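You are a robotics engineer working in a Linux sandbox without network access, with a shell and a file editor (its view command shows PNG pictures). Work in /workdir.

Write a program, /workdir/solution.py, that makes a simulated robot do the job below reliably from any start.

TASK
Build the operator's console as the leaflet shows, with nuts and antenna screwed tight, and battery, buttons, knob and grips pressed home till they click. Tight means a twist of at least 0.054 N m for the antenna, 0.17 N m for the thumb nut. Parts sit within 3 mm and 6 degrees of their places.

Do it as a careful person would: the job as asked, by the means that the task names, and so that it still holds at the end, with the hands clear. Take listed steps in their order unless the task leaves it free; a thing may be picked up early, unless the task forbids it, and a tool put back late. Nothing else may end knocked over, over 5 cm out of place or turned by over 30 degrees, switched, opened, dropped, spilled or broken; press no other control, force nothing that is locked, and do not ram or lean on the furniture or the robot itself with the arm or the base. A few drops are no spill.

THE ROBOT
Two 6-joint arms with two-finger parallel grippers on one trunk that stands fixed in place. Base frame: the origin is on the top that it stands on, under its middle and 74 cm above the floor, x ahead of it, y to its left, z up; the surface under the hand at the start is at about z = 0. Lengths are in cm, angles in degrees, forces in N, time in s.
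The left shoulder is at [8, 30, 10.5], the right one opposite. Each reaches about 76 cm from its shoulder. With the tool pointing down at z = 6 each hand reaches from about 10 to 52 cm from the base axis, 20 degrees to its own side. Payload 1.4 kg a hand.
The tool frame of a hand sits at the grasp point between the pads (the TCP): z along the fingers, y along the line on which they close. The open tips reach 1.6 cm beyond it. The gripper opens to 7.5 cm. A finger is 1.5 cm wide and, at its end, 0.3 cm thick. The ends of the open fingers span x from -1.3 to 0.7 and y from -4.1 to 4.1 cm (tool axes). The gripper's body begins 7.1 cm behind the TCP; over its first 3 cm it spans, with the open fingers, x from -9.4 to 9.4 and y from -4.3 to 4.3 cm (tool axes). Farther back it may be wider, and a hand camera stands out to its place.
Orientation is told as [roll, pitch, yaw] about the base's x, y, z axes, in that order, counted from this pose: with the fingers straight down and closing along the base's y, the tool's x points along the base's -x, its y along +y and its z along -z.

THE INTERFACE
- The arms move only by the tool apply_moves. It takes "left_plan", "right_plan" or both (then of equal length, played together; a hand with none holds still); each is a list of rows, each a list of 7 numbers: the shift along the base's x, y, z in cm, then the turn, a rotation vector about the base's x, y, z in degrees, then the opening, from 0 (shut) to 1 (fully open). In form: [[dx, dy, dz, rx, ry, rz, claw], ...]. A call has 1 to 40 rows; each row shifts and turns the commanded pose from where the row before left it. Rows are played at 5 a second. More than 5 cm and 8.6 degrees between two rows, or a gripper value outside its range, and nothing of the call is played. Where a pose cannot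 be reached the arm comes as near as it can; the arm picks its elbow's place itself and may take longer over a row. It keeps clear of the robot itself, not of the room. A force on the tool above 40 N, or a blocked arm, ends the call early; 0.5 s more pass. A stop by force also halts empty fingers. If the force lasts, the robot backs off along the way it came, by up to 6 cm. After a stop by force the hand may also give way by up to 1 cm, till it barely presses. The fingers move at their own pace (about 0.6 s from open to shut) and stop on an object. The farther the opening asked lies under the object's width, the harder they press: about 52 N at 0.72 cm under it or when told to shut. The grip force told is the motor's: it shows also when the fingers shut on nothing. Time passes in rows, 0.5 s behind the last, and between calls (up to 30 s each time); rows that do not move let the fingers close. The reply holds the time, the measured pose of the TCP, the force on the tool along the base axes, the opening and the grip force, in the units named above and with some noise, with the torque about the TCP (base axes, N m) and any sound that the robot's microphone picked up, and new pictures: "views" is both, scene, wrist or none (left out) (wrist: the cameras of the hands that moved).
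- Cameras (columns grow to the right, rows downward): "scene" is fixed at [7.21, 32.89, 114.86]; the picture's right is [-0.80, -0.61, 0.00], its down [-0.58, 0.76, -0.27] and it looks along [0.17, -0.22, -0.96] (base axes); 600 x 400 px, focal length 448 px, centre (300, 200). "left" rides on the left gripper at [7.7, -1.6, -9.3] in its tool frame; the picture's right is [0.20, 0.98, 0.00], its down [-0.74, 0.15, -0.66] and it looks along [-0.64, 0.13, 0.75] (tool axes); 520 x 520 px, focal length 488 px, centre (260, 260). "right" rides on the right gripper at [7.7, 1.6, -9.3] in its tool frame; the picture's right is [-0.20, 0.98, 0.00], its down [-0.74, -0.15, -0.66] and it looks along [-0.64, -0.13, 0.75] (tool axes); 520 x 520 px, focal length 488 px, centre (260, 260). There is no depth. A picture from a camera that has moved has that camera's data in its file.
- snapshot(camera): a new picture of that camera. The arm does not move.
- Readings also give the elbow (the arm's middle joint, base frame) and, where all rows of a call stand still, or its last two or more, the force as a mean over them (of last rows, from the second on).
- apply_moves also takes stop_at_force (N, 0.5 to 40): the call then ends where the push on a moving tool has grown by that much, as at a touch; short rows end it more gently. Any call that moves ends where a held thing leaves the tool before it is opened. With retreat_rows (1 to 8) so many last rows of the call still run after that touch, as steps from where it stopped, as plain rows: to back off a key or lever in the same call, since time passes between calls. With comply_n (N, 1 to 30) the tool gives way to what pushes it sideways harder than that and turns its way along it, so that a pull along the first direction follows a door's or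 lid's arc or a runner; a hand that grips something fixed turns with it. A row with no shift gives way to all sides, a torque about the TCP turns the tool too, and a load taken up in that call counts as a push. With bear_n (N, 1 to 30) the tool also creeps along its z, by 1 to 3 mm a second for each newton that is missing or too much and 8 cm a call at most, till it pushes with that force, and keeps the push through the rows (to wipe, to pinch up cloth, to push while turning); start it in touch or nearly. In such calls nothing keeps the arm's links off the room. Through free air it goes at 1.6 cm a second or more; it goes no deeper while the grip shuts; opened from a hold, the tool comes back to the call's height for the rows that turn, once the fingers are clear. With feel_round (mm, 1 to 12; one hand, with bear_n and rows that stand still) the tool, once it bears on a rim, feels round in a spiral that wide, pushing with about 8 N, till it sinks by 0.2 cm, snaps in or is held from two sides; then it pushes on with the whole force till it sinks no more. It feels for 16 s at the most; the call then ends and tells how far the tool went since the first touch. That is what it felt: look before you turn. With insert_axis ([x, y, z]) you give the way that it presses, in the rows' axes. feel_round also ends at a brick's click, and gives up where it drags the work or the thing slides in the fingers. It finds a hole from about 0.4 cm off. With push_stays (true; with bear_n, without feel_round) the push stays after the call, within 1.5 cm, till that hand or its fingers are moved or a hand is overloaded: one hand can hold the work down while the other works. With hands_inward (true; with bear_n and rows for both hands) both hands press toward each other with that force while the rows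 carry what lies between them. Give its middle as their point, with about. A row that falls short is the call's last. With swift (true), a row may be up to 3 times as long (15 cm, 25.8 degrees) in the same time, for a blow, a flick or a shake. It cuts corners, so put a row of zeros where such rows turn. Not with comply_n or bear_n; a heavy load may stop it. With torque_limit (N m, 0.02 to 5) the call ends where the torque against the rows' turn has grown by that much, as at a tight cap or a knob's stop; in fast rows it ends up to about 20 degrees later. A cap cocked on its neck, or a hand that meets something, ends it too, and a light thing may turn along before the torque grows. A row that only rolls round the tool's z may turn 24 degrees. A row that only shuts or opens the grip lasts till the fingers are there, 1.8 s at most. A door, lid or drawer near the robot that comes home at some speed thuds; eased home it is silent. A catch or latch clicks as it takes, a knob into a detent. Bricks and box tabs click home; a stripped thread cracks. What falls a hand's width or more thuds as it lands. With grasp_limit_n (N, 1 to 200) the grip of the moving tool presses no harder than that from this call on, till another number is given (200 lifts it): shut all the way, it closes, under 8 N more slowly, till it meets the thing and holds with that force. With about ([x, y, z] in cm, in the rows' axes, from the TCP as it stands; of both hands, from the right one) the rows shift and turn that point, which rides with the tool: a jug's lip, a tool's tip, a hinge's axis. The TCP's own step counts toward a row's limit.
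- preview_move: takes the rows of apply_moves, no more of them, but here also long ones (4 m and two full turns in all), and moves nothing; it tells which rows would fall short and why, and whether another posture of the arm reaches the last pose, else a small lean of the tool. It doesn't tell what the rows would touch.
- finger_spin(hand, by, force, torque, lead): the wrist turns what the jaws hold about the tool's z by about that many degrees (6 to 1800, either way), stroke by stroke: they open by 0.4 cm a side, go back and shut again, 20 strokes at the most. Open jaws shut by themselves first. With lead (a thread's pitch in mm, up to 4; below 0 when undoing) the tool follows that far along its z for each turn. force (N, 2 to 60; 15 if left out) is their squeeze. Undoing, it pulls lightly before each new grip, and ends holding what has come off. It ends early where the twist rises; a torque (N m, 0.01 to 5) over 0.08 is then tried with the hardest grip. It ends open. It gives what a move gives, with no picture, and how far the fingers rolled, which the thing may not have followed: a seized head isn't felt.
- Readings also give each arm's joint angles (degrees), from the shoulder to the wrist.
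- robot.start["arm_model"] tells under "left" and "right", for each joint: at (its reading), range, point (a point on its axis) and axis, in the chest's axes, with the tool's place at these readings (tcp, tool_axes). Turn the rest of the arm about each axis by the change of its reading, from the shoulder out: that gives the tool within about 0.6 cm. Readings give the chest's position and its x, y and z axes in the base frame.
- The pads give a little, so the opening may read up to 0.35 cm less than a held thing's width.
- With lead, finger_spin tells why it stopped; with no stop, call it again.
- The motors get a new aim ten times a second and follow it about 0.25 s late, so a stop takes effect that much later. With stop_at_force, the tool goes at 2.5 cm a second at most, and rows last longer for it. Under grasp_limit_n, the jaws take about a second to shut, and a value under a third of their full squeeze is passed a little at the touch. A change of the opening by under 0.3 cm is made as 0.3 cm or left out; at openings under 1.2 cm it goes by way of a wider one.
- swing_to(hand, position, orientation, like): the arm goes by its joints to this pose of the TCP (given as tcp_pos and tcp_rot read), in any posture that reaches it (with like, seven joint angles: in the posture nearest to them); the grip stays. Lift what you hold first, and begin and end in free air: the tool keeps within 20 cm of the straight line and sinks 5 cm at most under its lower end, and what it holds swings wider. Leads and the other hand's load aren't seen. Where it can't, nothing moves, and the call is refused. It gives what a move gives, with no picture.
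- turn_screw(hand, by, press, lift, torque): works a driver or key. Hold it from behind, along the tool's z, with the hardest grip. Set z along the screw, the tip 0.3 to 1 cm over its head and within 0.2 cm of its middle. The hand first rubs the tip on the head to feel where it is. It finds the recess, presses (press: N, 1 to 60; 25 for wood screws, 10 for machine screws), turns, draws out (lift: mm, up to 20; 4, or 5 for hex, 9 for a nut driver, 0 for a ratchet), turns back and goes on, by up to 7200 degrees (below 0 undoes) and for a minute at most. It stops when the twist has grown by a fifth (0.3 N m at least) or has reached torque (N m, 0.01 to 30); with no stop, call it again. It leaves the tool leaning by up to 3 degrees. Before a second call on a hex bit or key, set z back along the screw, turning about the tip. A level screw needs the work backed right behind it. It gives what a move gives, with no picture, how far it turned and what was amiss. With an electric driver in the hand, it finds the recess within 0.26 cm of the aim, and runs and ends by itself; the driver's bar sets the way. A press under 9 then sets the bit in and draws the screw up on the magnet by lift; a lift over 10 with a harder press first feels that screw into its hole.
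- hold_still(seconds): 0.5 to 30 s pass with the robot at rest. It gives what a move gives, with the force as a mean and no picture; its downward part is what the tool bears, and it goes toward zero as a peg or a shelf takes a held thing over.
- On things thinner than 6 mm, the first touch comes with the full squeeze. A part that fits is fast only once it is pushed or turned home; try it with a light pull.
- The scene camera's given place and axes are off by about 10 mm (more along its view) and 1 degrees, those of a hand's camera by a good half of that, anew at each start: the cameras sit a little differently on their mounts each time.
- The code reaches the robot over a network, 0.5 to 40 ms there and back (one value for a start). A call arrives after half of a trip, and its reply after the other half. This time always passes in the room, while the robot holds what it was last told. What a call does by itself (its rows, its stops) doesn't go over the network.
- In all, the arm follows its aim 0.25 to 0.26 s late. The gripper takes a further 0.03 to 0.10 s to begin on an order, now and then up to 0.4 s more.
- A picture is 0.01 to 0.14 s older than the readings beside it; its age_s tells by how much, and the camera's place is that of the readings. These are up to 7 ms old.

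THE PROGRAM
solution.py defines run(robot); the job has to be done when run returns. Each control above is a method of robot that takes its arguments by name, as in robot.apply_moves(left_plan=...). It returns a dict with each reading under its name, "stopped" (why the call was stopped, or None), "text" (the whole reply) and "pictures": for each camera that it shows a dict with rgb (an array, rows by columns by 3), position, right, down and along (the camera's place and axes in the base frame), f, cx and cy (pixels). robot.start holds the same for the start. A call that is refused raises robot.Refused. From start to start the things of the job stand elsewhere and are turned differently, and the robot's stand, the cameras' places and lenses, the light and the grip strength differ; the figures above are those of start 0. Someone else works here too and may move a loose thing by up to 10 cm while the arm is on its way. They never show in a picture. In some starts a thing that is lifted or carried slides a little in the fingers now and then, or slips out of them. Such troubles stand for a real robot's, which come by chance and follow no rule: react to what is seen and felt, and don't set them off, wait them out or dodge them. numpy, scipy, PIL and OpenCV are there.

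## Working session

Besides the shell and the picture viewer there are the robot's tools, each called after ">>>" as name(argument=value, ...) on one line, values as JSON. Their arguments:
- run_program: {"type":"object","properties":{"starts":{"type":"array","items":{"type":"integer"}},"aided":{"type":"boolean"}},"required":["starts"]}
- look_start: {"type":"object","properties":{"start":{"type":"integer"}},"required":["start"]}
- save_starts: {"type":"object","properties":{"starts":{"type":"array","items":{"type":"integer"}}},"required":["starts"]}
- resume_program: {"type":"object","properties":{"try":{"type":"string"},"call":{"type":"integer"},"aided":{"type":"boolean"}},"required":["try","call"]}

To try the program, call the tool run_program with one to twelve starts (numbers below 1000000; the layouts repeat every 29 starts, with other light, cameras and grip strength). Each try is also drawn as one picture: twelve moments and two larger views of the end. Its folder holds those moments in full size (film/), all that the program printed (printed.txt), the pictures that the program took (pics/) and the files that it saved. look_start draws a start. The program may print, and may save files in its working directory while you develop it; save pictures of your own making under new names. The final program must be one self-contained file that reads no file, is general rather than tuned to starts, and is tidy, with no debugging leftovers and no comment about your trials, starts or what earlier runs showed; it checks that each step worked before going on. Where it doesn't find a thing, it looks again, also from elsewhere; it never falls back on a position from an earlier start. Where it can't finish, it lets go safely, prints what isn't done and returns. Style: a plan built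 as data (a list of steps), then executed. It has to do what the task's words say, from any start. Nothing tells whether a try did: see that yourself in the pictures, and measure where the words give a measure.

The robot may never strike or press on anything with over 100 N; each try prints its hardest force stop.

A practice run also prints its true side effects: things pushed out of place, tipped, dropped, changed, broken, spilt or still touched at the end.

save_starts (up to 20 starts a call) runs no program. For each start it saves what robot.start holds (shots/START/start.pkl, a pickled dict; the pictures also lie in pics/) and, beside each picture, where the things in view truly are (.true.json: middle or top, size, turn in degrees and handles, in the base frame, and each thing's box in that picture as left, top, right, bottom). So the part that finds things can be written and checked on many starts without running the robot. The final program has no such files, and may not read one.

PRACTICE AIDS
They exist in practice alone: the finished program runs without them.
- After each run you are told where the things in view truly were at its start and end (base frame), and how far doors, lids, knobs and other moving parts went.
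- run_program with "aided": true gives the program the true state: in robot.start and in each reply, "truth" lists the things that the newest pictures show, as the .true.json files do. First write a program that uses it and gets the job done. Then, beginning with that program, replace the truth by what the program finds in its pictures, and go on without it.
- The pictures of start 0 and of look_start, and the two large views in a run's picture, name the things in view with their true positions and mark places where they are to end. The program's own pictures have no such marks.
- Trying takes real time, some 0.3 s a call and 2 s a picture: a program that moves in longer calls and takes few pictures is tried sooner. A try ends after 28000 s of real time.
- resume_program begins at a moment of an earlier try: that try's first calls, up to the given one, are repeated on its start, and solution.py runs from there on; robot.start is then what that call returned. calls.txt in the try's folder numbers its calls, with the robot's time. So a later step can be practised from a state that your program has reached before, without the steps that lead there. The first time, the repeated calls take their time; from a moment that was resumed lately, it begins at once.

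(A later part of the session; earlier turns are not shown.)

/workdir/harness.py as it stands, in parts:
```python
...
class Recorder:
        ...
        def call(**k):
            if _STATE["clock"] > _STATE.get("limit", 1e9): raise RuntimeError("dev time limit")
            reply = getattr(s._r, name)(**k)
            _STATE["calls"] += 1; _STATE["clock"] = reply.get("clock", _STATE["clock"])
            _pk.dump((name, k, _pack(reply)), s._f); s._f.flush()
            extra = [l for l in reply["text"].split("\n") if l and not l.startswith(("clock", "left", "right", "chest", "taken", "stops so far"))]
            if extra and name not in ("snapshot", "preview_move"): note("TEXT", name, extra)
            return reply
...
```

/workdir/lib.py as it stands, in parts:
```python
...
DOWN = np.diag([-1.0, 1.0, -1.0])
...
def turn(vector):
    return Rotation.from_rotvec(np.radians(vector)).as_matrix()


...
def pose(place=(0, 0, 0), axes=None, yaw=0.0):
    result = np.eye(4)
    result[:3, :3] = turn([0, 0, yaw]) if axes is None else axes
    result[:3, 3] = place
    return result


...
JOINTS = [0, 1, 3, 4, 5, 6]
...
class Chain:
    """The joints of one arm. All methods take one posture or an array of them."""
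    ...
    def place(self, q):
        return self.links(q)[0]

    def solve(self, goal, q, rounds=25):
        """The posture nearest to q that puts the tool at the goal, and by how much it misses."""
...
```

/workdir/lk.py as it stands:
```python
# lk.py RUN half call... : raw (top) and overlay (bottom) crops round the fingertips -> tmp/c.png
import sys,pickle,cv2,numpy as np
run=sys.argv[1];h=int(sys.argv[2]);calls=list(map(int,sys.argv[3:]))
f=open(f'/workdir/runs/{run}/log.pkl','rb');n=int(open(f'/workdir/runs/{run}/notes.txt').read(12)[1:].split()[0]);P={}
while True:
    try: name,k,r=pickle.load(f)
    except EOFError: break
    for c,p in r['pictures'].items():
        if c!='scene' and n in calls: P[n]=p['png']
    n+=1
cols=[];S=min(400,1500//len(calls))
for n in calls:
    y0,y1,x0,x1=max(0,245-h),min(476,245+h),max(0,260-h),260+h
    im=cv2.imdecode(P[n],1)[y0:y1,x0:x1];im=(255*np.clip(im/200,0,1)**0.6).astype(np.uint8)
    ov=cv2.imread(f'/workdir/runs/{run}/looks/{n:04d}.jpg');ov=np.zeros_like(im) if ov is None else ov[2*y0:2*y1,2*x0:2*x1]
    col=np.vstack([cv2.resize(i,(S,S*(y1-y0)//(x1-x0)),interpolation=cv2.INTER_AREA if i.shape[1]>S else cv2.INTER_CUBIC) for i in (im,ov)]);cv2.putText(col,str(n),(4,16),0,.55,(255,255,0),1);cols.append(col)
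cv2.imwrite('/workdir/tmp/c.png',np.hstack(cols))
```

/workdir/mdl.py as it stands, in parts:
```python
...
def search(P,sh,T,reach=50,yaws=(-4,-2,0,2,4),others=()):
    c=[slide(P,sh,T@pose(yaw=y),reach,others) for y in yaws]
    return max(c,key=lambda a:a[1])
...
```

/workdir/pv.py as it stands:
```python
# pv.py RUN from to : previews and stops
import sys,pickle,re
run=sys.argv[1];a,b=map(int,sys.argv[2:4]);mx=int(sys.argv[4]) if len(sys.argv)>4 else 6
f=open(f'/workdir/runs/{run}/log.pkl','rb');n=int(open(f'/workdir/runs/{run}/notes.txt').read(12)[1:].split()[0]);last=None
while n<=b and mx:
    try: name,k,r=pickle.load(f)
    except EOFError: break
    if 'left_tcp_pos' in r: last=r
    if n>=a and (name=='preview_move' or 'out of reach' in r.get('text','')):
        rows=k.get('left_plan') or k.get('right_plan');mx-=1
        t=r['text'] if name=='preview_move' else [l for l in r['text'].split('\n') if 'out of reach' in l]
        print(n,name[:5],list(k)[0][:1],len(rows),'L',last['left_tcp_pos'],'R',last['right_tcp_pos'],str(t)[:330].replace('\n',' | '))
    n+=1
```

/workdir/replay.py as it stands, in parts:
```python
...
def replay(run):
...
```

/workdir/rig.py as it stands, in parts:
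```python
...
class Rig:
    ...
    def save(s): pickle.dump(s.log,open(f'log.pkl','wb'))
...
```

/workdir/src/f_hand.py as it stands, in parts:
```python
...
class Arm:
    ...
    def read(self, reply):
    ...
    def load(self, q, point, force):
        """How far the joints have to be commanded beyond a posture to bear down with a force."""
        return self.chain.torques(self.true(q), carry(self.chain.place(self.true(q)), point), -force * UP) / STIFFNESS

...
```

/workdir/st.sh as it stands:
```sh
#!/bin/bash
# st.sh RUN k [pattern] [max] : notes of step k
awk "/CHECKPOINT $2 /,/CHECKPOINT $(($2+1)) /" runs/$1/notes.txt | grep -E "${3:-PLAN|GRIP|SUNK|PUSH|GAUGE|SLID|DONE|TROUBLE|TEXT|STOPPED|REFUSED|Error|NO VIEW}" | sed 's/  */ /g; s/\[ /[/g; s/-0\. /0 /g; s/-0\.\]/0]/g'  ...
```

```bash
cd /workdir; W=150 ./st.sh 030_start16 18 'PLAN' 3; ./st.sh 030_start16 17 'PLAN|GRIP|DONE' 5;  cat > jt.py <<'E'
# jt.py RUN arm call... : joint angles, force, opening at calls
import sys,pickle
run=sys.argv[1];a=sys.argv[2];calls=list(map(int,sys.argv[3:]))
f=open(f'/workdir/runs/{run}/log.pkl','rb');n=int(open(f'/workdir/runs/{run}/notes.txt').read(12)[1:].split()[0])
while n<=max(calls):
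    name,k,r=pickle.load(f)
    if n==0 and len(sys.argv)>20: print(r['arm_model'][a]['range'])
    if n in calls and a+'_force' in r: print(n,name[:5],len(k.get(a+'_plan',[])),r[a+'_tcp_pos'],r[a+'_tcp_rot'],r[a+'_joint angles'],r[a+'_force'],r[a+'_opening'])
    n+=1
E
python jt.py 030_start16 right 1098 1099 1100 1101 1102 1103 1106 1134 1135 1136 1137 1138 0 0 0 0 0 0 0 0; grep -E "^\[(109[5-9]|110[0-6]) " runs/030_start16/notes.txt | grep -E "home|trim|late" | sed 's/  */ /g; s/\[ /[/g' | cut -c1-135 | head -30; python lk.py 030_start16 200 1100 1134 1137 1139
```

```text
[1097 1652s] PLAN ball grip 8.06 right [6.4 -10.68] lean [-16. 0] None 1.80
[1253 1858s] PLAN ball grip 21.01 right [12.96 -28.24] lean [-35. 13.05] [19. 0.] 1.80
[1325 1881s] PLAN ball grip 23.13 right [12.95 -28.16] lean [-35. 13.05] [19. 0.] 1.80
[1052 1614s] PLAN ball grip 2.65 left [26.34 46.61] lean [0 0] None 1.80
[1058 1623s] GRIP ball grip left opening 2.45 pad in part [0.01 -0.03 1.44] off [0.02 0.02 -0.04 0.07 0.75 164.9 ]
[1076 1649s] DONE ball grip
[[-148.0, 173.0], [-88.0, 118.0], [0.0, 0.0], [2.0, 175.0], [-88.0, 88.0], [2.0, 178.0], [-118.0, 118.0]]
0 start 0 [39.78, -29.35, 12.19] [0.6, 1.1, -0.4] [0.7, 25.8, 0.0, 73.8, 81.5, 89.3, 1.1] [0.5, 0.7, -0.1] 7.5
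1098 apply 25 [4.95, -11.01, 9.4] [-5.0, 20.4, -162.7] [124.5, -19.6, 0.0, 133.8, 67.0, 110.9, -73.5] [0.0, 0.5, 1.6] 4.46
1099 apply 7 [4.47, -10.21, 3.66] [-8.1, 20.0, -163.3] [124.7, -15.5, 0.0, 145.0, 48.7, 111.5, -73.8] [0.3, 0.7, 0.5] 4.46
1101 apply 4 [4.68, -10.09, 3.57] [-7.6, 20.1, -162.2] [124.0, -15.5, 0.0, 145.2, 48.4, 111.4, -75.6] [-1.4, -0.7, 1.1] 4.46
1102 apply 5 [5.58, -9.14, 4.44] [-10.4, 26.5, -162.9] [125.0, -14.9, 0.0, 145.9, 46.7, 118.3, -75.1] [0.9, -0.4, 1.3] 4.46
1103 apply 5 [5.27, -9.16, 4.35] [-11.7, 27.1, -163.2] [126.4, -14.9, 0.0, 146.5, 45.7, 119.2, -73.8] [0.5, 1.4, 1.0] 4.46
1135 apply 6 [4.93, -9.98, 2.32] [-4.7, 31.0, -158.2] [130.2, -6.3, 0.0, 146.9, 45.1, 120.8, -71.4] [-1.6, 0.1, 3.2] 4.46
1136 apply 6 [4.24, -9.86, 3.56] [-10.0, 29.6, -160.8] [131.8, -11.0, 0.0, 146.9, 45.9, 121.0, -69.6] [-0.7, 0.9, -0.8] 4.46
1137 apply 4 [4.24, -10.43, 2.58] [-6.3, 31.3, -158.5] [133.3, -7.0, 0.0, 147.0, 46.1, 121.3, -68.3] [-0.1, 0.5, 1.2] 4.46
1138 apply 1 [4.25, -10.43, 2.59] [-6.3, 31.3, -158.5] [133.3, -7.0, 0.0, 147.0, 46.1, 121.4, -68.3] [0.0, 0.3, 2.3] 0.0
[1098 1658s] late [-7.24 2.26 -2.65 -0.29 -4.21 -0. ] way [1 1 1 -1 1 1]
[1098 1658s] home 33.95 over 6.63 tilt 27.46
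[1099 1660s] late [-0. 1.37 -2.18 -1.31 4.76 -0. ] way [1 1 1 -1 -1 1]
[1100 1660s] home 9.16 over 0.87 tilt 5.31
[1101 1661s] late [6.58 1.46 -0. -1.76 4.75 5.86] way [-1 1 1 -1 -1 -1]
[1101 1661s] trim [6.58 3.68 -0. ]
[1102 1663s] late [-0. -0. -0. -1.11 -3.95 -0. ] way [0 0 0 -1 1 0]
[1102 1663s] trim [-6.85 -3.28 -0. ]
[1103 1665s] late [-0. -0. -0. 1.52 4. -0. ] way [0 0 0 1 -1 0]
[1103 1665s] trim [-3.88 -3.88 -0. ]
[1104 1666s] late [-0. -0. -0. 1. 3.14 -0. ] way [0 0 0 1 -1 0]
[1104 1666s] trim [-1.78 -1.5 -0. ]
[1105 1668s] late [-0. -0. -0. 0.81 2.62 -0. ] way [0 0 0 1 -1 0]
[1106 1668s] home 2.53 over 1.49 tilt 15.61[ WARN:0@0.110] global loadsave.cpp:275 findDecoder imread_('/workdir/runs/030_start16/looks/1139.jpg'): can't open/read file: check file path/integrity
```

View /workdir/tmp/c.png

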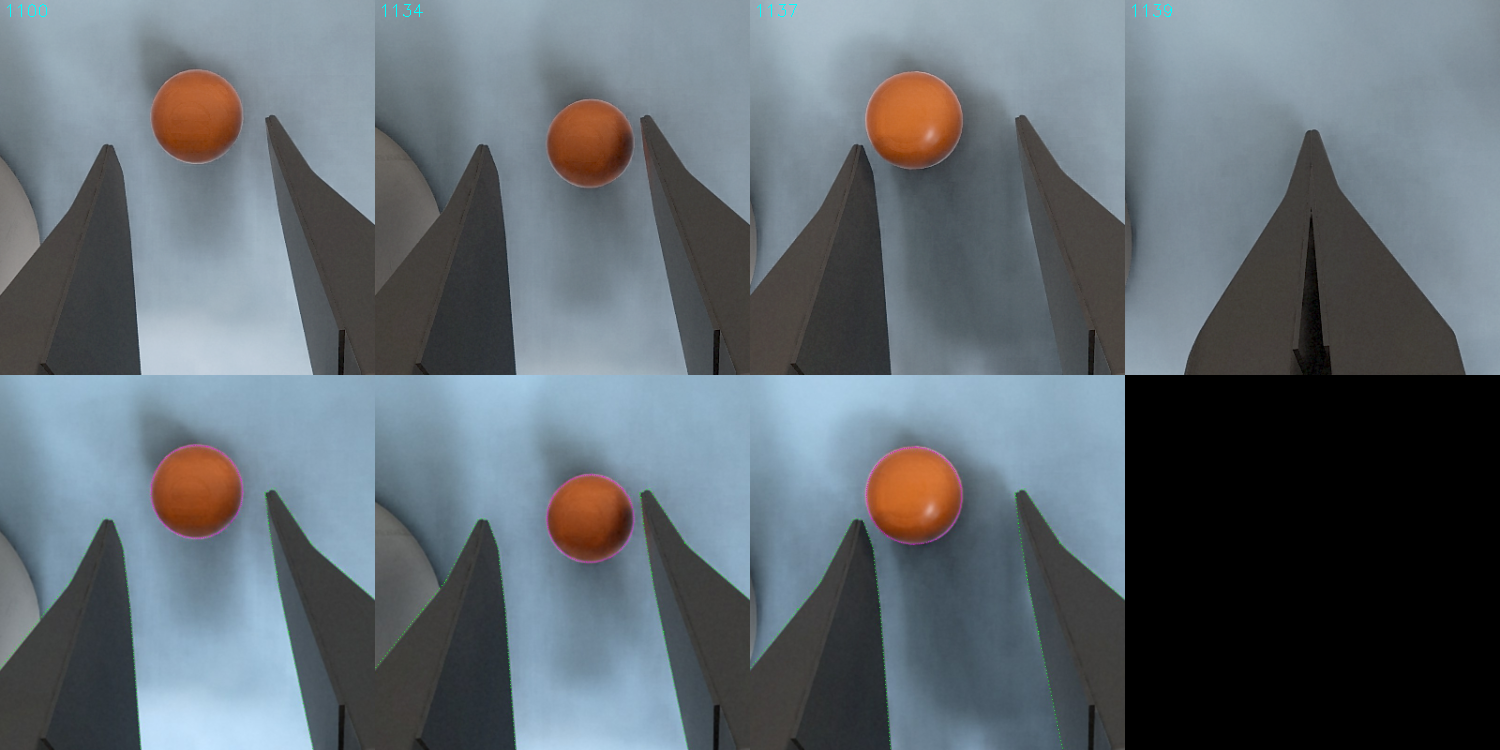

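```bash
cd /workdir; cat > t55.py <<'E'
import os;os.environ['NOTES']='/dev/null'
exec(open('/workdir/replay.py').read().split('def truths')[0])
run=sys.argv[1];name=sys.argv[2];a,b=map(int,sys.argv[3:5])
f=open(f'/workdir/runs/{run}/log.pkl','rb');n=0
while True:
    nm,k,r=pickle.load(f)
    if n==0:
        ch=Chain(r['arm_model'][name],np.array(r['chest position']));ax=Rotation.from_euler("xyz", r[name + "_tcp_rot"], degrees=True).as_matrix() @ DOWN;sent=pose(r[name+'_tcp_pos'],ax)
    if nm=='swing_to' and k['hand']==name: sent=pose(k['position'],Rotation.from_euler("xyz",k['orientation'],degrees=True).as_matrix()@DOWN)
    if nm=='apply_moves' and name+'_plan' in k:
        for row in k[name+'_plan']: sent=pose(sent[:3,3]+row[:3],turn(row[3:6])@sent[:3,:3])
    if a<=n<=b and nm in('apply_moves','swing_to'):
        q=np.array(r[name+'_joint angles'])[JOINTS];qs=ch.solve(sent,q)[0];cur=ch.place(q)
        print(n,nm[:5],'cmd',qs.round(1),'q-cmd',(q-qs).round(1),'pos',(cur[:3,3]-sent[:3,3]).round(1),[l for l in r['text'].split('\n') if 'reach' in l or 'short' in l or 'clear' in l])
    if n>=b: break
    n+=1
print(r['text'][:900] if len(sys.argv)>5 else '')
E
python t55.py 030_start16 right 1098 1112 1; python pv.py 030_start16 1076 1098 8
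```

```text
1098 apply cmd [118.7 -18.1 131.3  65.8 108.1 -79.1] q-cmd [ 5.8 -1.5  2.5  1.2  2.8  5.6] pos [-0.5 -1.4 -0.2] []
1099 apply cmd [118.9 -14.7 142.6  48.7 106.9 -78.9] q-cmd [ 5.8 -0.8  2.4 -0.   4.6  5.1] pos [-0.3 -1.  -0. ] []
1101 apply cmd [117.2 -14.5 142.6  48.9 106.8 -82.3] q-cmd [ 6.8 -1.   2.6 -0.5  4.6  6.7] pos [-0.6 -1.  -0.1] []
1102 apply cmd [119.3 -14.8 143.3  46.8 115.5 -80.2] q-cmd [ 5.7 -0.1  2.6 -0.1  2.8  5.1] pos [-0.7 -1.2 -0.5] []
1103 apply cmd [120.9 -14.9 144.1  47.1 115.1 -78.8] q-cmd [ 5.5 -0.   2.4 -1.4  4.1  5. ] pos [-0.6 -0.6 -0.2] []
1104 apply cmd [122.6 -14.9 144.8  46.6 116.7 -77.3] q-cmd [ 5.6  0.1  2.3 -0.8  3.4  5.4] pos [-0.7 -0.8 -0.3] []
1105 apply cmd [124.2 -14.8 145.5  46.1 118.7 -75.8] q-cmd [ 5.8  0.4  2.1 -0.9  3.   5.7] pos [-0.9 -0.8 -0.4] []
1107 apply cmd [116.5 -13.7 142.2  48.8 106.2 -83.5] q-cmd [ 6.8 -1.   2.7 -0.3  4.6  6.6] pos [-0.6 -1.2 -0.1] []
1108 apply cmd [118.6 -14.  143.   46.6 115.  -81.5] q-cmd [ 5.5 -0.6  2.7 -0.4  2.6  4.9] pos [-0.8 -1.2 -0.5] []
1109 apply cmd [120.2 -14.2 143.8  46.8 114.4 -80.1] q-cmd [ 5.6 -0.2  2.6 -1.5  4.3  5.2] pos [-0.6 -0.6 -0.2] []
1110 apply cmd [121.8 -14.2 144.6  46.3 116.3 -78.6] q-cmd [ 5.7  0.   2.3 -1.3  3.2  5.3] pos [-0.9 -0.7 -0.3] []
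1111 apply cmd [123.5 -14.3 145.3  46.  118.3 -77.1] q-cmd [ 5.6  0.6  2.2 -1.1  4.5  5.4] pos [-0.6 -0.6 -0.1] []
taken
1078 previ l 15 L [15.04, 39.81, 20.18] R [15.32, -22.29, 19.82] left hand would fall short: row 8, 9, 10, 11, 12, 13, 14, 15 (row 8: the arm would meet the other arm; short by 5.3 cm and 3.0 degrees; another posture of the arm reaches the last pose)
1079 previ l 15 L [15.04, 39.81, 20.18] R [15.32, -22.29, 19.82] left hand would fall short: row 8, 9, 10, 11, 12, 13, 14, 15 (row 8: the arm would meet the other arm; short by 5.6 cm and 3.0 degrees; no clear posture reaches the last pose from here; it does with the tool turned by [-15.0, 0.0, 2.0] degrees about the base axes)
1080 previ l 15 L [15.04, 39.81, 20.18] R [15.32, -22.29, 19.82] left hand would fall short: row 8, 9, 10, 11, 12, 13, 14, 15 (row 8: the arm would meet the other arm; short by 2.6 cm and 2.0 degrees; another posture of the arm reaches the last pose)
1081 previ l 15 L [15.04, 39.81, 20.18] R [15.32, -22.29, 19.82] left hand would fall short: row 8, 9, 10, 11, 12, 13, 14, 15 (row 8: the arm would meet the other arm; short by 4.7 cm and 3.0 degrees; another posture of the arm reaches the last pose)
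1082 previ r 15 L [15.04, 39.81, 20.18] R [15.32, -22.29, 19.82] every row is in reach
1083 previ r 15 L [15.04, 39.81, 20.18] R [15.32, -22.29, 19.82] every row is in reach
1084 previ r 15 L [15.04, 39.81, 20.18] R [15.32, -22.29, 19.82] every row is in reach
1085 previ r 15 L [15.04, 39.81, 20.18] R [15.32, -22.29, 19.82] right hand would fall short: row 1, 2, 3, 4, 5, 6, 7 (row 1: joint 4 at its end (1 is at the shoulder); short by 5.0 cm and 7.0 degrees; another posture of the arm reaches the last pose)
```

```bash
cd /workdir; python t55.py 030_start16 right 1020 1098 | tail -7 | cut -c1-150; cat > t56.py <<'E'
import glob,re,numpy as np
for d in sorted(glob.glob('runs/030_*')):
    out=[];A=[]
    for l in open(d+'/notes.txt'):
        if ' late ' in l:
            c,a,b=re.findall(r'\[([^\]]*)\]',l)[:3];a=np.array(a.split(),float);A.append(np.abs(a))
            if (np.abs(a)>[1.8,2.5,2.2,3,3,3]).any(): out.append(f"{c.split()[0]}:j{np.abs(a).argmax()}={a[np.abs(a).argmax()]:.0f}")
    print(d[9:],len(A),len(out),' '.join(out[:22]))
E
python t56.py
```

```text
1073 apply cmd [ 44.6 -39.6 112.1  81.9  91.6  -1.2] q-cmd [-0.6  0.2  0.6  2.3  1.1 -0.7] pos [-0.4 -1.1 -0.5] []
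1074 apply cmd [ 44.6 -39.6 112.1  81.9  91.6  -1.2] q-cmd [-0.5  0.2  0.6  2.3  1.1 -0.7] pos [-0.4 -1.1 -0.5] []
1075 apply cmd [ 44.6 -39.6 112.1  81.9  91.6  -1.2] q-cmd [-0.5  0.2  0.6  2.3  1.1 -0.7] pos [-0.4 -1.1 -0.5] []
1076 apply cmd [ 44.6 -39.6 112.1  81.9  91.6  -1.2] q-cmd [-0.6  0.2  0.6  2.3  1.1 -0.7] pos [-0.4 -1.1 -0.5] []
1077 apply cmd [ 44.6 -39.6 112.1  81.9  91.6  -1.2] q-cmd [-0.5  0.2  0.6  2.3  1.1 -0.7] pos [-0.4 -1.1 -0.5] []
1098 apply cmd [118.7 -18.1 131.3  65.8 108.1 -79.1] q-cmd [ 5.8 -1.5  2.5  1.2  2.8  5.6] pos [-0.5 -1.4 -0.2] []

start1 619 10 230:j2=-3 703:j3=4 822:j3=14 823:j2=7 825:j3=5 827:j3=10 861:j1=-4 863:j3=14 867:j3=6 869:j1=-3
start11 413 1 260:j1=3
start16 843 27 748:j2=-4 822:j4=-10 830:j4=-13 889:j5=4 890:j5=4 896:j5=4 1098:j0=-7 1099:j4=5 1101:j0=7 1102:j4=-4 1103:j4=4 1104:j4=3 1107:j0=7 1108:j4=-4 1109:j4=4 1111:j4=4 1113:j0=6 1114:j4=-4 1115:j4=3 1117:j4=-4 1119:j0=6 1120:j4=-3
start17 685 0 
start2 922 44 710:j3=-4 757:j3=-6 768:j4=-8 769:j1=5 770:j1=7 772:j2=4 773:j1=7 779:j2=5 783:j3=-5 784:j4=-8 789:j4=-8 790:j3=-4 792:j3=-3 795:j4=-7 805:j4=-7 809:j4=-7 815:j4=-7 820:j4=-7 858:j3=-3 883:j3=-3 884:j4=-7 921:j4=-6
start22 258 1 116:j2=-2
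start23 736 2 739:j0=2 907:j2=-6
start25 238 6 284:j1=3 331:j2=2 332:j3=-5 333:j2=-3 334:j2=3 335:j3=-4
start3 251 1 84:j2=-2
start6 797 4 85:j3=7 186:j3=-3 189:j2=5 192:j2=3
start7 757 1 109:j2=-3
start9 716 0 
```

```bash
cd /workdir; python t55.py 030_start1 right 820 827 | cut -c1-250; python t55.py 030_start2 right 750 769 | cut -c1-250 | head -12;  python t55.py 030_start16 left 821 830 | cut -c1-250| head -5; python t55.py 030_start23 left 906 908 | cut -c1-250; python t55.py 030_start6 right 84 86 | cut -c1-250;python t55.py 030_start6 left 185 192 | cut -c1-250
```

```text
820 apply cmd [16.5 15.1 99.7 60.4 89.9 24.9] q-cmd [ 0.2  0.1  0.1 -0.3  0.1  0. ] pos [ 0.   0.1 -0.1] []
821 apply cmd [16.5 15.3 85.  75.7 89.9 24.9] q-cmd [ 0.1 -1.1  1.6 -1.1  0.1 -0. ] pos [-0.3 -0.1 -0.1] []
822 apply cmd [ -26.6   65.7   17.9   86.6  106.3 -107.4] q-cmd [  0.1  -3.1   5.4 -14.8  -0.8   1. ] pos [ 3.9 -1.6  1.8] []
823 apply cmd [ -26.5   54.5   21.1   82.3  106.1 -107. ] q-cmd [  0.1   1.4   8.8 -10.6  -0.6   0.3] pos [ 2.2 -0.8 -4.7] []
824 apply cmd [-58.2  43.8  58.1  61.9  37.2  81.1] q-cmd [ 0.3  1.5 -0.3  1.8  1.4 -0.8] pos [-0.1  0.3 -1.6] []
825 apply cmd [-44.   64.1  20.7  84.4  75.1 108.4] q-cmd [-0.1 -3.1  4.  -6.4 -0.9 -1. ] pos [ 1.2 -0.9  1.7] []
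826 apply cmd [-44.1  53.1  21.8  82.6  74.8 108.1] q-cmd [-0.1  1.8  1.5 -5.5 -0.5 -0.4] pos [ 1.4 -1.3 -1.5] []
827 apply cmd [-44.9  64.6  19.8  84.8  75.6 112.7] q-cmd [  0.4  -0.1   5.6 -11.3  -0.6  -0.9] pos [ 2.3 -1.5 -1.5] []

750 apply cmd [18.3 16.4 97.8 61.9 94.3 19.9] q-cmd [ 0.4 -1.   1.  -1.9 -1.  -1.5] pos [0.2 0.5 0.1] []
751 apply cmd [16.9 16.1 97.6 64.2 96.3 42.5] q-cmd [ 0.6 -0.7  1.1 -2.  -0.6 -1.3] pos [ 0.1  0.5 -0.1] []
752 apply cmd [15.8 12.9 99.9 67.  97.3 65.5] q-cmd [ 0.6  1.5 -0.9 -1.8 -0.5 -1.4] pos [ 0.8  0.7 -0.4] []
753 apply cmd [ 15.   12.1 100.9  69.8  87.5  88.9] q-cmd [-0.5  1.8 -0.8 -1.8  6.4 -1.6] pos [ 1.5 -1.8 -1.1] []
754 apply cmd [ 14.9  11.1 102.3  72.3  86.1 112.9] q-cmd [-0.4  1.9 -1.  -1.5  6.6 -0.9] pos [ 1.4 -1.8 -1.1] []
755 apply cmd [ 14.5  13.  101.3  70.8  92.7 112. ] q-cmd [-0.1  0.1  0.  -0.2  0.3  0.7] pos [ 0.2 -0.1 -0.1] []
756 apply cmd [ 14.5  13.  101.3  70.8  92.7 112. ] q-cmd [-0.1  0.1  0.  -0.2  0.2  0.7] pos [ 0.1 -0.1 -0.1] []
757 apply cmd [  26.2    7.3  108.3   57.    90.  -110.6] q-cmd [ 1.1  1.  -0.6  0.5 -2.2  1.5] pos [-0.5  1.2 -0.5] []
758 apply cmd [  26.5   10.5  108.1   57.2   89.4 -110.1] q-cmd [ 0.8 -1.7 -0.4  0.1 -1.6  0.4] pos [-0.1  1.   1. ] []
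759 apply cmd [  26.7   11.2  107.9   57.3   89.  -109.9] q-cmd [ 0.6 -1.5 -0.2 -0.5 -1.2  0.2] pos [0.1 0.9 0.9] []
760 apply cmd [  26.8   10.7  107.9   61.6   91.9 -109.8] q-cmd [ 0.5 -1.  -0.2 -4.2 -3.9  0.1] pos [1.1 2.1 0.5] []
761 apply cmd [  26.9   10.4  107.8   62.3   92.1 -109.8] q-cmd [ 0.4 -0.7 -0.2 -4.7 -4.1 -0. ] pos [1.3 2.2 0.4] []
822 apply cmd [ 63.3  39.8  75.1  63.   53.8 100. ] q-cmd [-0.2 -5.1 -3.  -3.1 -9.1 -1.4] pos [-0.5 -2.   7.8] []
823 apply cmd [ 63.3  39.8  75.1  63.   53.8 100. ] q-cmd [-3.  -2.  -0.5 -0.7 -5.5 -0.5] pos [ 1.8 -0.3  3.1] ['right hand out of reach, approached as far as the arm can: row 9 (row 9: the arm would meet the other arm; short by 0.7 cm and 7.0 degree
824 swing cmd [ 63.3  39.8  75.1  63.   53.8 100. ] q-cmd [-2.5 -2.  -0.5 -1.2 -6.7 -1. ] pos [ 1.2 -0.5  3.4] []
825 swing cmd [-45. -38. 112.  82.  90.  -0.] q-cmd [ 0.5 -0.1 -0.8 -0.8 -1.1  3.1] pos [ 0.8 -0.2  0.5] []
826 apply cmd [-45. -38. 112.  82.  90.  -0.] q-cmd [ 0.4 -0.1 -0.7 -0.8 -0.6  0.6] pos [0.5 0.1 0.4] []
906 apply cmd [18.2 11.1 88.1 79.8 89.7 93.5] q-cmd [ 0.3  0.9  1.5 -1.3 -0.3  0.6] pos [-0.  -0.2 -1.1] []
907 apply cmd [  38.6   64.8   23.9   83.2  114.1 -107.1] q-cmd [-0.3  0.9 -3.3  1.3 -1.2  1. ] pos [ 0.1 -0.1  0.5] []
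908 apply cmd [  38.4   57.1   19.    83.5  113.7 -106.8] q-cmd [-0.3  2.2 -0.   0.6 -0.8  0.3] pos [ 0.1  0.1 -2.2] []

84 apply cmd [ 44.4 -38.5 112.9  83.   88.9  -1.1] q-cmd [ 0.2  0.1 -1.  -0.5  0.5  1.6] pos [0.3 0.3 0.5] []
85 apply cmd [ 44.4 -38.5 112.9  83.   88.9  -1.1] q-cmd [ 0.2 -0.  -0.8 -0.5  0.5  0.8] pos [0.3 0.2 0.4] []
86 apply cmd [ 44.4 -38.5 112.9  83.   88.9  -1.1] q-cmd [ 0.2 -0.  -0.7 -0.5  0.5  0.8] pos [0.3 0.2 0.4] []

185 apply cmd [-45.8 -38.8 112.9  82.9  91.2   1. ] q-cmd [ 0.   0.4 -0.5 -0.6 -0.7 -0.6] pos [0.4 0.2 0.2] []
186 apply cmd [-15.5  59.9  23.2  75.2  92.1   5.6] q-cmd [ 0.  -3.2  3.5 -2.5 -0.1 -0.6] pos [0.2 0.  1.3] []
187 apply cmd [-15.6  47.9  24.8  74.5  92.    5.4] q-cmd [-0.   0.9  1.8 -1.1 -0.2 -0.4] pos [ 0.2  0.  -1.6] []
188 apply cmd [  3.   53.9  41.4  83.9 132.9 -97.8] q-cmd [-0.5  0.1 -1.  -3.2 -1.6  1.4] pos [1.  0.1 0. ] []
189 apply cmd [-16.8  61.   21.1  76.3  90.1   5. ] q-cmd [ 0.3  0.3  6.9 -3.4  0.9 -0.4] pos [-0.5 -0.1 -3.4] []
190 apply cmd [-16.7  51.3  30.3  75.2  90.4   4.8] q-cmd [ 0.2  1.9 -1.5  1.   0.5 -0.3] pos [ 0.  0. -1.] []
191 apply cmd [  3.   50.8  40.8  84.4 133.  -98. ] q-cmd [-0.5  2.1 -0.8 -3.3 -1.6  1.2] pos [ 1.1  0.1 -1.6] []
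192 apply cmd [-16.8  60.7  21.3  76.4  90.1   4.8] q-cmd [ 0.5 -0.4  5.  -2.5  1.  -0.5] pos [-0.3 -0.2 -1.9] []
```

```bash
cd /workdir; cat > t57.py <<'E'
import os;os.environ['NOTES']='/dev/null'
exec(open('/workdir/replay.py').read().split('def truths')[0])
rows=[]
for d in sorted(glob.glob('runs/030_*')):
  f=open(d+'/log.pkl','rb');n=0;ch={};sent={}
  while True:
    try: nm,k,r=pickle.load(f)
    except EOFError: break
    for name in ('left','right'):
        if n==0:
            ch[name]=Chain(r['arm_model'][name],np.array(r['chest position']));ax=Rotation.from_euler("xyz", r[name + "_tcp_rot"], degrees=True).as_matrix() @ DOWN;sent[name]=pose(r[name+'_tcp_pos'],ax)
        if nm=='swing_to' and k['hand']==name: sent[name]=pose(k['position'],Rotation.from_euler("xyz",k['orientation'],degrees=True).as_matrix()@DOWN)
        if nm=='apply_moves' and name+'_plan' in k:
            for row in k[name+'_plan']: sent[name]=pose(sent[name][:3,3]+row[:3],turn(row[3:6])@sent[name][:3,:3])
            q=np.array(r[name+'_joint angles'])[JOINTS]
            if q[2]<60 and not r['stopped']:
                qs=ch[name].solve(sent[name],q)[0];rows.append([int(d[14:]),n,len(k[name+'_plan']),*qs,*(q-qs)])
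    n+=1
R=np.array(rows);np.save('tmp/far.npy',R)
for lo,hi in ((0,20),(20,24),(24,28),(28,32),(32,36),(36,42),(42,50),(50,60)):
  for long in (0,1):
    s=R[(R[:,5]>=lo)&(R[:,5]<hi)&((R[:,2]>12)==long)]
    if len(s): print(lo,hi,'long' if long else 'short',len(s),'rms',np.sqrt((s[:,9:]**2).mean(0)).round(1),'max',np.abs(s[:,9:]).max(0).round(1))
E
python t57.py
```

```text
0 20 short 4 rms [0.4 2.2 4.7 7.3 0.7 0.7] max [ 0.5  3.2  5.8 11.3  0.8  0.9]
0 20 long 1 rms [ 0.1  3.1  5.4 14.8  0.8  1. ] max [ 0.1  3.1  5.4 14.8  0.8  1. ]
20 24 short 8 rms [0.3 2.  3.9 5.3 0.6 0.7] max [ 0.4  3.1  8.8 10.6  1.1  1. ]
20 24 long 6 rms [0.5 1.6 4.9 6.9 0.8 0.8] max [ 0.8  3.2  6.9 16.1  1.2  1.4]
24 28 short 23 rms [0.2 1.2 1.1 2.7 0.5 0.5] max [0.6 3.  2.  5.3 1.  1.4]
24 28 long 6 rms [0.3 1.2 1.1 3.5 0.8 0.7] max [0.5 2.  1.5 7.8 1.  1. ]
28 32 short 8 rms [0.2 1.6 1.2 0.7 0.7 0.7] max [0.5 2.7 2.4 1.3 1.1 1.2]
28 32 long 1 rms [0.4 3.7 1.2 2.3 0.8 1.2] max [0.4 3.7 1.2 2.3 0.8 1.2]
32 36 short 8 rms [0.3 2.5 1.2 1.4 0.7 0.7] max [0.5 3.6 2.1 2.1 1.1 0.9]
32 36 long 3 rms [0.3 1.5 1.1 0.7 0.7 1. ] max [0.4 2.1 1.7 1.1 1.  1.3]
36 42 short 59 rms [0.2 2.2 0.8 1.  1.1 0.5] max [0.5 3.9 2.4 3.6 5.3 1.2]
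36 42 long 8 rms [0.4 1.7 1.2 1.9 1.1 1.1] max [0.6 2.4 2.2 3.3 1.6 1.4]
42 50 short 214 rms [0.2 1.8 0.7 1.2 0.7 0.8] max [1.  3.5 2.9 3.5 2.6 2.8]
42 50 long 8 rms [0.6 1.2 1.2 1.8 1.1 1.2] max [1.2 1.6 1.7 4.7 2.7 1.5]
50 60 short 230 rms [0.3 1.6 0.9 0.9 0.8 0.9] max [0.8 5.9 3.2 3.4 3.  2.5]
50 60 long 12 rms [0.7 1.5 1.  1.5 0.8 1.2] max [2.1 2.3 2.1 2.2 1.5 2.1]
```

```bash
cd /workdir; grep -E "^\[(7[0-8][0-9]) " runs/030_start2/notes.txt | grep -E "PLAN|GRIP|SUNK|STROKE|SPUN (back|grip)|TROUBLE|STOPPED|TEXT|REFUSED|DONE" | sed 's/  */ /g; s/\[ /[/g' | cut -c1-135 | head -30; python t55.py 030_start2 right 706 714 | cut -c1-130;  python t55.py 030_start2 right 781 792 | cut -c1-130; python jt.py 030_start2 right 752 753 754
```

```text
[706 1103s] SUNK antenna [0, 0, 0] below entry -0.57 [-0.37 0. 1.37 -2.19 -7.28 -6.52]
[744 1159s] SUNK antenna [0, 0, 0] below entry 0.50 [-0.1 0.07 0.34 -1.28 -2.57 -3.51]
[754 1177s] STROKE 216.00 4.74 -0.02
[757 1187s] SPUN back [1.56 2.01 0.62] rest 4.74
[764 1197s] SPUN grip [0.64 0.85 -0.05] 0.00
[764 1197s] TROUBLE the fingers have missed the antenna
[767 1201s] PLAN antenna 5.25 right [36.66 -19.11] lean [-0. -0.] None 1.80
[780 1235s] TEXT apply_moves ['stopped in row 18 (right hand): the force on the tool passed its limit at 40 N (the readings are from af
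[781 1235s] TROUBLE stopped in row 18 (right hand): the force on the tool passed its limit at 40 N (the readings are from after the sto
[782 1237s] PLAN antenna 5.25 right [36.63 -18.91] lean [-0. -0.] None 1.80
706 apply cmd [ 21.5  13.  104.6  59.6  70.7 -95.2] q-cmd [-0.7 -3.  -0.6  5.5  7.2  0.5] pos [-0.8 -3.1  1.8] []
707 apply cmd [ 21.3   6.9 104.4  61.2  72.9 -95.1] q-cmd [-0.6  2.1 -0.1  3.7  5.1  0.5] pos [-0.8 -2.4 -1.2] []
708 apply cmd [ 25.6   7.5 102.8  67.2  86.2 -98.7] q-cmd [-0.6  1.9  1.1 -0.5 -0.8  0.7] pos [-0.4 -0.3 -1.5] []
710 apply cmd [ 25.4   8.1 103.1  59.3  86.7 -98.4] q-cmd [-0.3  1.3  0.9  3.5 -1.8  0.5] pos [-2.  -0.6 -1.5] []
711 apply cmd [ 25.3   8.5 103.4  66.7  86.9 -98.2] q-cmd [-0.2  0.9  0.6 -0.6 -1.3  0.2] pos [-0.2  0.2 -0.8] []
712 apply cmd [ 25.2   8.8 103.5  67.   87.1 -98.1] q-cmd [-0.5  0.6  0.5 -1.2 -1.9  0.2] pos [ 0.1  0.3 -0.6] []
713 apply cmd [ 25.1   8.9 103.7  67.2  87.  -98. ] q-cmd [-0.4  0.5  0.3 -1.4 -1.8  0.2] pos [ 0.2  0.4 -0.5] []

781 swing cmd [ 11.3  14.6 102.9  57.   88.   96.5] q-cmd [-0.  -0.1  0.  -0.2 -0.   0.1] pos [ 0.1 -0.   0. ] []
782 apply cmd [11.3 11.  88.8 74.  88.  96.5] q-cmd [ 0.1  1.2  1.4 -1.3 -0.   0.1] pos [ 0.   0.1 -1.3] []
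783 apply cmd [ 27.5   8.8  92.3  72.9  91.3 -98.7] q-cmd [-0.5  1.2 -1.2  1.4 -0.7  0.7] pos [-0.1 -0.1 -0.2] []
784 apply cmd [ 26.2  12.9 105.4  58.4  80.7 -96.6] q-cmd [ 0.5 -1.  -0.7  0.9  0.7 -0.3] pos [0.1 0.1 0.9] []
785 apply cmd [ 26.4   8.3 105.2  58.7  80.9 -96.7] q-cmd [ 0.3  1.4 -0.5  0.2  0.5 -0.2] pos [ 0.1  0.1 -0.5] []
787 apply cmd [ 26.5  12.8 105.2  58.9  91.2 -98.5] q-cmd [ 0.2 -0.9 -0.9  2.5 -0.7  0.7] pos [-0.7  0.   0.8] []
788 apply cmd [ 26.6   9.5 104.9  59.7  91.  -98.2] q-cmd [ 0.1  1.8 -0.6  1.5 -0.5  0.4] pos [-0.5 -0.  -0.8] []
789 apply cmd [ 26.7  10.  104.7  66.7  80.8 -98. ] q-cmd [ 0.   1.3 -0.4 -0.5  0.6  0.2] pos [ 0.4  0.  -0.4] []
790 apply cmd [ 26.7  10.4 104.6  58.7  86.4 -97.9] q-cmd [ 0.1  0.9 -0.3  1.2 -1.3  0.2] pos [-0.5  0.2 -0.5] []
791 apply cmd [ 26.7  10.7 104.6  65.4  89.8 -97.8] q-cmd [ 0.1  0.6 -0.3 -0.8 -0.9  0. ] pos [ 0.2  0.5 -0.3] []
792 apply cmd [ 26.8  10.8 104.5  58.9  90.8 -97.8] q-cmd [ 0.   0.5 -0.2  2.4 -1.7  0.1] pos [-1.1  0.  -0.4] []

752 apply 6 [36.21, -19.06, 7.4] [-1.8, -6.7, -47.6] [16.4, 14.4, 0.0, 99.0, 65.2, 96.8, 64.1] [3.0, 2.0, -0.2] 1.28
753 apply 7 [36.26, -18.81, 7.39] [-2.2, -3.8, -72.6] [14.5, 13.9, 0.0, 100.1, 68.0, 93.9, 87.3] [4.7, -1.9, -1.7] 1.28
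754 apply 6 [36.38, -18.75, 7.37] [-3.7, -4.4, -97.3] [14.5, 13.0, 0.0, 101.3, 70.8, 92.7, 112.0] [3.3, -1.8, -1.2] 1.28
```

```bash
cd /workdir; grep -E "^\[(6[89][0-9]|70[0-8]) " runs/030_start2/notes.txt | grep -E "PLAN|GRIP|SUNK|home|late|trim|held|SLID" | sed 's/  */ /g; s/\[ /[/g' | cut -c1-135 | tail -42; python t55.py 030_start2 right 690 705 | cut -c1-130
```

```text
[689 1076s] held 1 edges 0.65 like 0.38 surprise 0.64 [-0.02 0. 0.01 0.22 1.23 -0.01]
[689 1076s] held 4 edges 0.65 like 0.38 surprise 0.09 [-0.03 0. 0.01 0.26 1.53 -0.1 ]
[689 1076s] home 2.53 over 0.73 tilt 2.77
[689 1076s] trim [0.82 2.39 0. ]
[690 1078s] late [0. 0. 0. 0.3 0.15 -0. ] way [0 0 0 -1 -1 0]
[690 1078s] trim [0.45 2.56 0. ]
[691 1080s] late [0. 0. 0. 0.28 0.25 -0. ] way [0 0 0 -1 -1 0]
[691 1080s] trim [0.21 2.35 0. ]
[692 1082s] late [0. 0. -0. 0.11 0.52 -0. ] way [0 0 0 -1 -1 0]
[692 1082s] trim [0.12 2.3 0. ]
[693 1084s] late [0. 0. 0. 0.16 0.22 -0. ] way [0 0 0 -1 -1 0]
[694 1084s] held 1 edges 0.69 like 0.37 surprise 0.85 [-0.02 0. 0. 0.22 1.52 -0.01]
[694 1084s] held 4 edges 0.69 like 0.37 surprise 0.12 [-0.02 0.01 -0.01 0.31 1.86 -0.08]
[694 1084s] home 2.75 over 0.68 tilt 4.08
[694 1084s] trim [-0.03 2.75 0. ]
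[695 1086s] late [0. 0. 0. 0.16 0.16 -0. ] way [0 0 0 -1 -1 0]
[695 1086s] trim [-0.39 2.97 0. ]
[696 1088s] late [0. -0. 0. 0.22 0.48 0. ] way [0 0 0 -1 -1 0]
[696 1088s] trim [-0.33 2.87 0. ]
[697 1090s] late [0. -0. 0. 0.22 0.44 -0. ] way [0 0 0 -1 -1 0]
[697 1090s] trim [-0.17 3.07 0. ]
[698 1092s] late [0. 0. -0. 0.12 0.57 -0. ] way [0 0 0 -1 -1 0]
[699 1092s] held 1 edges 0.66 like 0.37 surprise 0.75 [0. -0. -0.02 0.14 1.4 -0.01]
[699 1092s] held 4 edges 0.69 like 0.37 surprise 0.39 [0.03 -0.01 -0.09 0.26 2.35 -0. ]
[699 1092s] home 3.05 over 0.61 tilt 5.80
[699 1092s] trim [0.07 3.05 0. ]
[700 1094s] late [0. 0. 0. 0.24 0.24 0. ] way [0 0 0 -1 -1 0]
[700 1094s] trim [-0.03 3.1 0. ]
[701 1096s] late [0. 0. 0. 0.25 0.58 -0. ] way [0 0 0 -1 -1 0]
[701 1096s] trim [-0.12 3.1 0. ]
[702 1098s] late [0. 0. -0. 0.13 0.48 -0. ] way [0 0 0 -1 -1 0]
[702 1098s] trim [-0.19 3.18 0. ]
[703 1100s] late [0. 0. -0. 0.1 0.61 -0. ] way [0 0 0 -1 -1 0]
[704 1100s] held 1 edges 0.66 like 0.38 surprise 3.79 [0.07 -0.02 -0.12 0.05 1.51 0. ]
[704 1100s] held 4 edges 0.68 like 0.37 surprise 0.16 [-0.05 0.01 0.02 0.31 2.2 -0.11]
[705 1102s] late [0. 2. 0. -0. 0. 0.] way [0 1 0 0 0 0]
[706 1103s] held 1 edges 0.67 like 0.39 surprise 3.06 [0.07 -0.01 -0.11 0.03 1.16 -0.01]
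[706 1103s] held 4 edges 0.64 like 0.39 surprise 0.86 [-0.12 0.03 0.13 0.35 1.8 -0.18]
[706 1103s] SUNK antenna [0, 0, 0] below entry -0.57 [-0.37 0. 1.37 -2.19 -7.28 -6.52]
[707 1105s] late [0. 0.4 -0. 0. 0. -0. ] way [0 -1 0 0 0 0]
[707 1105s] home 1.82 over 0.33 tilt 7.60
[708 1107s] late [0.08 0. -0. -0.51 0.22 -0.37] way [1 -1 -1 1 1 -1]
690 apply cmd [ 24.3   9.3 104.6  58.3  73.3 -96.1] q-cmd [-0.8 -0.   0.   6.8  8.8  0.5] pos [-1.4 -4.  -0.1] []
691 apply cmd [ 24.1   9.3 104.6  58.2  72.8 -96. ] q-cmd [-0.8 -0.  -0.   6.8  9.   0.5] pos [-1.4 -4.1 -0.2] []
692 apply cmd [ 23.9   9.3 104.6  58.2  72.3 -95.9] q-cmd [-0.6 -0.  -0.   6.7  9.4  0.6] pos [-1.4 -4.1 -0.2] []
693 apply cmd [ 23.7   9.3 104.6  58.   72.1 -95.7] q-cmd [-0.7 -0.   0.   6.8  9.2  0.5] pos [-1.4 -4.1 -0.2] []
695 apply cmd [ 23.6   9.3 104.6  57.9  71.5 -95.6] q-cmd [-1.  -0.  -0.   6.9  9.1  0.4] pos [-1.4 -4.2 -0.2] []
696 apply cmd [ 23.3   9.3 104.6  57.9  70.7 -95.6] q-cmd [-1.  -0.   0.   6.9  9.5  0.5] pos [-1.4 -4.3 -0.3] []
697 apply cmd [ 23.    9.3 104.6  57.9  70.3 -95.5] q-cmd [-0.9 -0.  -0.   6.9  9.5  0.4] pos [-1.4 -4.3 -0.3] []
698 apply cmd [ 22.8   9.3 104.6  57.8  69.7 -95.4] q-cmd [-0.9 -0.   0.   7.   9.8  0.3] pos [-1.5 -4.3 -0.3] []
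700 apply cmd [ 22.6   9.3 104.6  57.7  69.3 -95.4] q-cmd [-1.  -0.   0.   7.   9.7  0.3] pos [-1.5 -4.4 -0.4] []
701 apply cmd [ 22.3   9.3 104.6  57.6  68.6 -95.4] q-cmd [-1.  -0.   0.   7.1 10.   0.4] pos [-1.5 -4.5 -0.4] []
702 apply cmd [ 22.    9.3 104.6  57.5  68.1 -95.3] q-cmd [-0.9 -0.   0.   7.1 10.1  0.4] pos [-1.5 -4.4 -0.4] []
703 apply cmd [ 21.8   9.3 104.6  57.4  67.6 -95.3] q-cmd [-0.9 -0.   0.   7.1 10.3  0.6] pos [-1.5 -4.5 -0.5] []
705 apply cmd [ 21.5  13.  104.6  59.6  70.7 -95.2] q-cmd [-0.7 -3.  -0.6  5.5  7.2  0.5] pos [-0.8 -3.1  1.8] []
```

```bash
cd /workdir; W=150 ./st.sh 030_start2 8 'PLAN|GRIP|SUNK|home|TRUTH|SLID' 26; python t55.py 030_start2 right 648 676 | cut -c1-110 | awk 'NR%2==0'
```

```text
[584 929s] PLAN antenna 4.87 right [30.86 -53.73] lean [0 0] None 1.80
[585 936s] home 12.56 over 6.42 tilt 11.77
[587 938s] home 1.69 over 0.62 tilt 0.05
[592 944s] home 0.59 over 0.48 tilt 0.65
[595 946s] GRIP antenna right opening 1.28 pad in part [0.06 0.01 1.25] off [0.05 0.02 -0.05 -0.86 0.61 -164.45]
[596 954s] home 1.99 over 1.70 tilt 3.69
[598 956s] home 1.43 over 0.58 tilt 0.08
[600 959s] SUNK antenna [0, 0.55, 0] below entry 0.54 [-0.03 0.11 0.26 0.19 0.22 0.75]
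[600 959s] TRUTH antenna [36. -19.7 7.9] -149.00 tilt 0 foot [4.8, 11.0]
[601 960s] home 4.28 over 0.49 tilt 0.29
[602 960s] home 4.65 over 0.45 tilt 0.33
[607 967s] home 4.23 over 0.42 tilt 0.27
[612 973s] home 4.11 over 0.41 tilt 0.28
[617 980s] home 4.07 over 0.39 tilt 0.39
[622 986s] home 4.05 over 0.38 tilt 0.46
[627 992s] SLID 6.51 2.85 [-0.07 0.01 0.09 0.23 1.1 0.02]
[627 992s] home 4.74 over 0.45 tilt 0.59
[634 1002s] SUNK antenna [0, 0, 0] below entry 0.03 [-0.42 0.13 0.86 -0.01 -0.1 -0.09]
[634 1002s] TRUTH antenna [36. -19.7 7.9] -150.00 tilt 1 foot [4.8, 11.0]
[635 1003s] home 4.85 over 0.34 tilt 0.20
[637 1004s] home 5.10 over 0.39 tilt 0.22
[642 1011s] home 5.15 over 0.34 tilt 0.77
[648 1018s] home 5.54 over 0.48 tilt 1.28
[653 1024s] home 5.68 over 0.41 tilt 1.96
[658 1031s] home 5.78 over 0.34 tilt 2.77
[664 1038s] SLID 6.51 3.11 [-0.05 0.01 0.04 0.52 1.79 0.01]
650 apply cmd [ 25.4   9.6 105.1  59.8  78.6 -95.9] q-cmd [-0.6  0.3  0.1  5.   6.8  0.1] pos [-1.  -3.1 -0.1]
652 apply cmd [ 25.2   9.7 105.2  59.4  77.8 -95.9] q-cmd [-0.4  0.2  0.   5.4  7.5  0.2] pos [-1.1 -3.2 -0. ]
655 apply cmd [ 25.    9.8 105.2  59.2  77.2 -95.9] q-cmd [-0.5  0.1  0.   5.5  7.6  0.2] pos [-1.1 -3.3 -0. ]
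657 apply cmd [ 24.8   9.9 105.2  59.   76.6 -95.9] q-cmd [-0.5  0.   0.   5.7  7.9  0.2] pos [-1.1 -3.5  0. ]
660 apply cmd [ 24.6   8.3 105.2  58.8  76.  -95.9] q-cmd [-0.7  1.3  0.1  5.8  7.9  0.3] pos [-1.3 -3.6 -0.8]
662 apply cmd [ 24.3   9.  105.2  58.4  74.9 -95.8] q-cmd [-0.7  0.7  0.1  6.1  8.5  0.2] pos [-1.3 -3.8 -0.5]
665 apply cmd [ 24.    9.3 105.3  58.1  73.9 -95.8] q-cmd [-0.7  0.4  0.   6.3  8.9  0.2] pos [-1.3 -3.9 -0.3]
667 apply cmd [ 23.6   9.5 105.3  57.8  72.8 -95.8] q-cmd [-1.   0.2  0.   6.5  9.1  0.3] pos [-1.3 -4.2 -0.3]
670 apply cmd [ 23.1  12.8 105.3  59.6  74.9 -95.7] q-cmd [-0.7 -2.7 -0.   4.7  6.6  0.3] pos [-0.8 -2.9  1.5]
672 apply cmd [ 22.9   7.1 105.3  61.1  76.9 -95.7] q-cmd [-0.6  1.8 -0.1  3.4  4.4  0.3] pos [-0.8 -2.1 -1. ]
675 apply cmd [ 26.1  10.2 105.5  65.7  77.5 -97.3] q-cmd [-0.6 -0.7 -0.8 -0.7  8.3  0.7] pos [ 1.9 -2.2  1. ]
```

```bash
cd /workdir; cat > t58.py <<'E'
import glob,re,collections,numpy as np
S=collections.defaultdict(list);T=collections.defaultdict(list)
for d in sorted(glob.glob('runs/029_*')+glob.glob('runs/030_*')):
    if d=='runs/029_start7': continue
    prev=None
    for l in open(d+'/notes.txt'):
        m=re.search(r'\[(\d+) .*SUNK (.*) \[0, (\S+), 0\] below entry (\S+) \[(.*)\]',l)
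        if 'GRIP' in l: prev=None;cnt=0
        if m:
            k=m[2] if 'button' not in m[2] or 'stop' in m[2] else 'button';v=np.array(m[5].split(),float)
            if m[3]!='0': S[k].append([float(m[4]),np.hypot(*v[:2])]);prev=(float(m[4]),np.hypot(*v[:2]))
            else:
                cnt+=1
                if cnt==1: T[k].append(float(m[4]))
                if cnt==2: print(' retry',d[5:],m[1],k,prev and np.round(prev,2),'first',T[k][-1],'second',m[4])
for k,v in S.items(): v=np.array(v);print(k,len(v),'aside under',np.quantile(v[:,0],[0,.1,.5,.9,1]).round(2),'lateral',np.quantile(v[:,1],[0,.1,.5,1]).round(2),'then',np.quantile(T[k],[0,.1,.5,1]).round(2),'slid',v[v[:,1]<.3].round(2).tolist()[:6])
E
python t58.py
```

```text
 retry 029_start1 146 battery None first 0.34 second 0.56
 retry 029_start2 98 radio module None first 0.04 second 0.74
 retry 029_start3 50 joystick module None first 0.22 second 0.78
 retry 029_start5 150 circuit board None first 0.08 second 0.64
 retry 029_start6 124 radio module None first 0.31 second 0.79
 retry 029_start8 66 joystick module None first 0.16 second 0.75
 retry 029_start9 49 joystick module None first 0.19 second 0.74
 retry 029_start9 216 battery None first 0.06 second 0.69
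 retry 030_start1 513 thumb nut [0.21 0.56] first -0.0 second -0.08
 retry 030_start11 261 circuit board None first 0.36 second -0.36
 retry 030_start11 326 face panel None first 0.01 second 1.20
 retry 030_start16 608 antenna [0.06 0.34] first 0.02 second 0.47
 retry 030_start2 419 thumb nut [0.1  0.56] first 0.03 second -0.00
 retry 030_start2 671 antenna [0.54 0.11] first 0.03 second -0.13
 retry 030_start23 1089 ball grip [-0.01  0.5 ] first -0.37 second 0.75
 retry 030_start25 154 battery None first 0.15 second 0.67
 retry 030_start25 321 face panel None first -0.26 second 0.31
 retry 030_start3 156 battery None first 0.15 second 0.68
 retry 030_start3 274 face panel None first 0.04 second 0.59
 retry 030_start6 515 thumb nut [0.27 0.71] first -0.04 second 0.07
 retry 030_start7 79 joystick module None first 0.26 second 0.63
thumb nut 33 aside under [-0.07  0.02  0.09  0.15  0.27] lateral [0.36 0.39 0.53 0.71] then [-0.04  0.32  0.36  0.42] slid []
antenna 16 aside under [-0.05 -0.01  0.04  0.12  0.54] lateral [0.11 0.34 0.52 0.77] then [0.02 0.22 0.46 0.52] slid [[0.54, 0.11]]
button 56 aside under [-0.13  0.02  0.1   0.16  0.23] lateral [0.33 0.46 0.62 0.88] then [0.58 0.59 0.62 0.73] slid []
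stop button 14 aside under [-0.02 -0.01  0.04  0.12  0.67] lateral [0.05 0.31 0.53 0.69] then [0.12 0.62 0.64 0.67] slid [[0.67, 0.05], [-0.02, 0.26]]
dial knob 14 aside under [0.06 0.09 0.12 0.23 0.4 ] lateral [0.39 0.4  0.57 0.79] then [0.61 0.62 0.66 0.7 ] slid []
dust boot 27 aside under [-0.11 -0.01  0.06  0.23  0.34] lateral [0.28 0.43 0.53 0.74] then [0.36 0.62 0.92 1.9 ] slid [[0.17, 0.28]]
ball grip 27 aside under [-0.37 -0.3  -0.22 -0.02  0.22] lateral [0.44 0.48 0.57 1.05] then [-0.37  0.74  0.79  0.83] slid []
```

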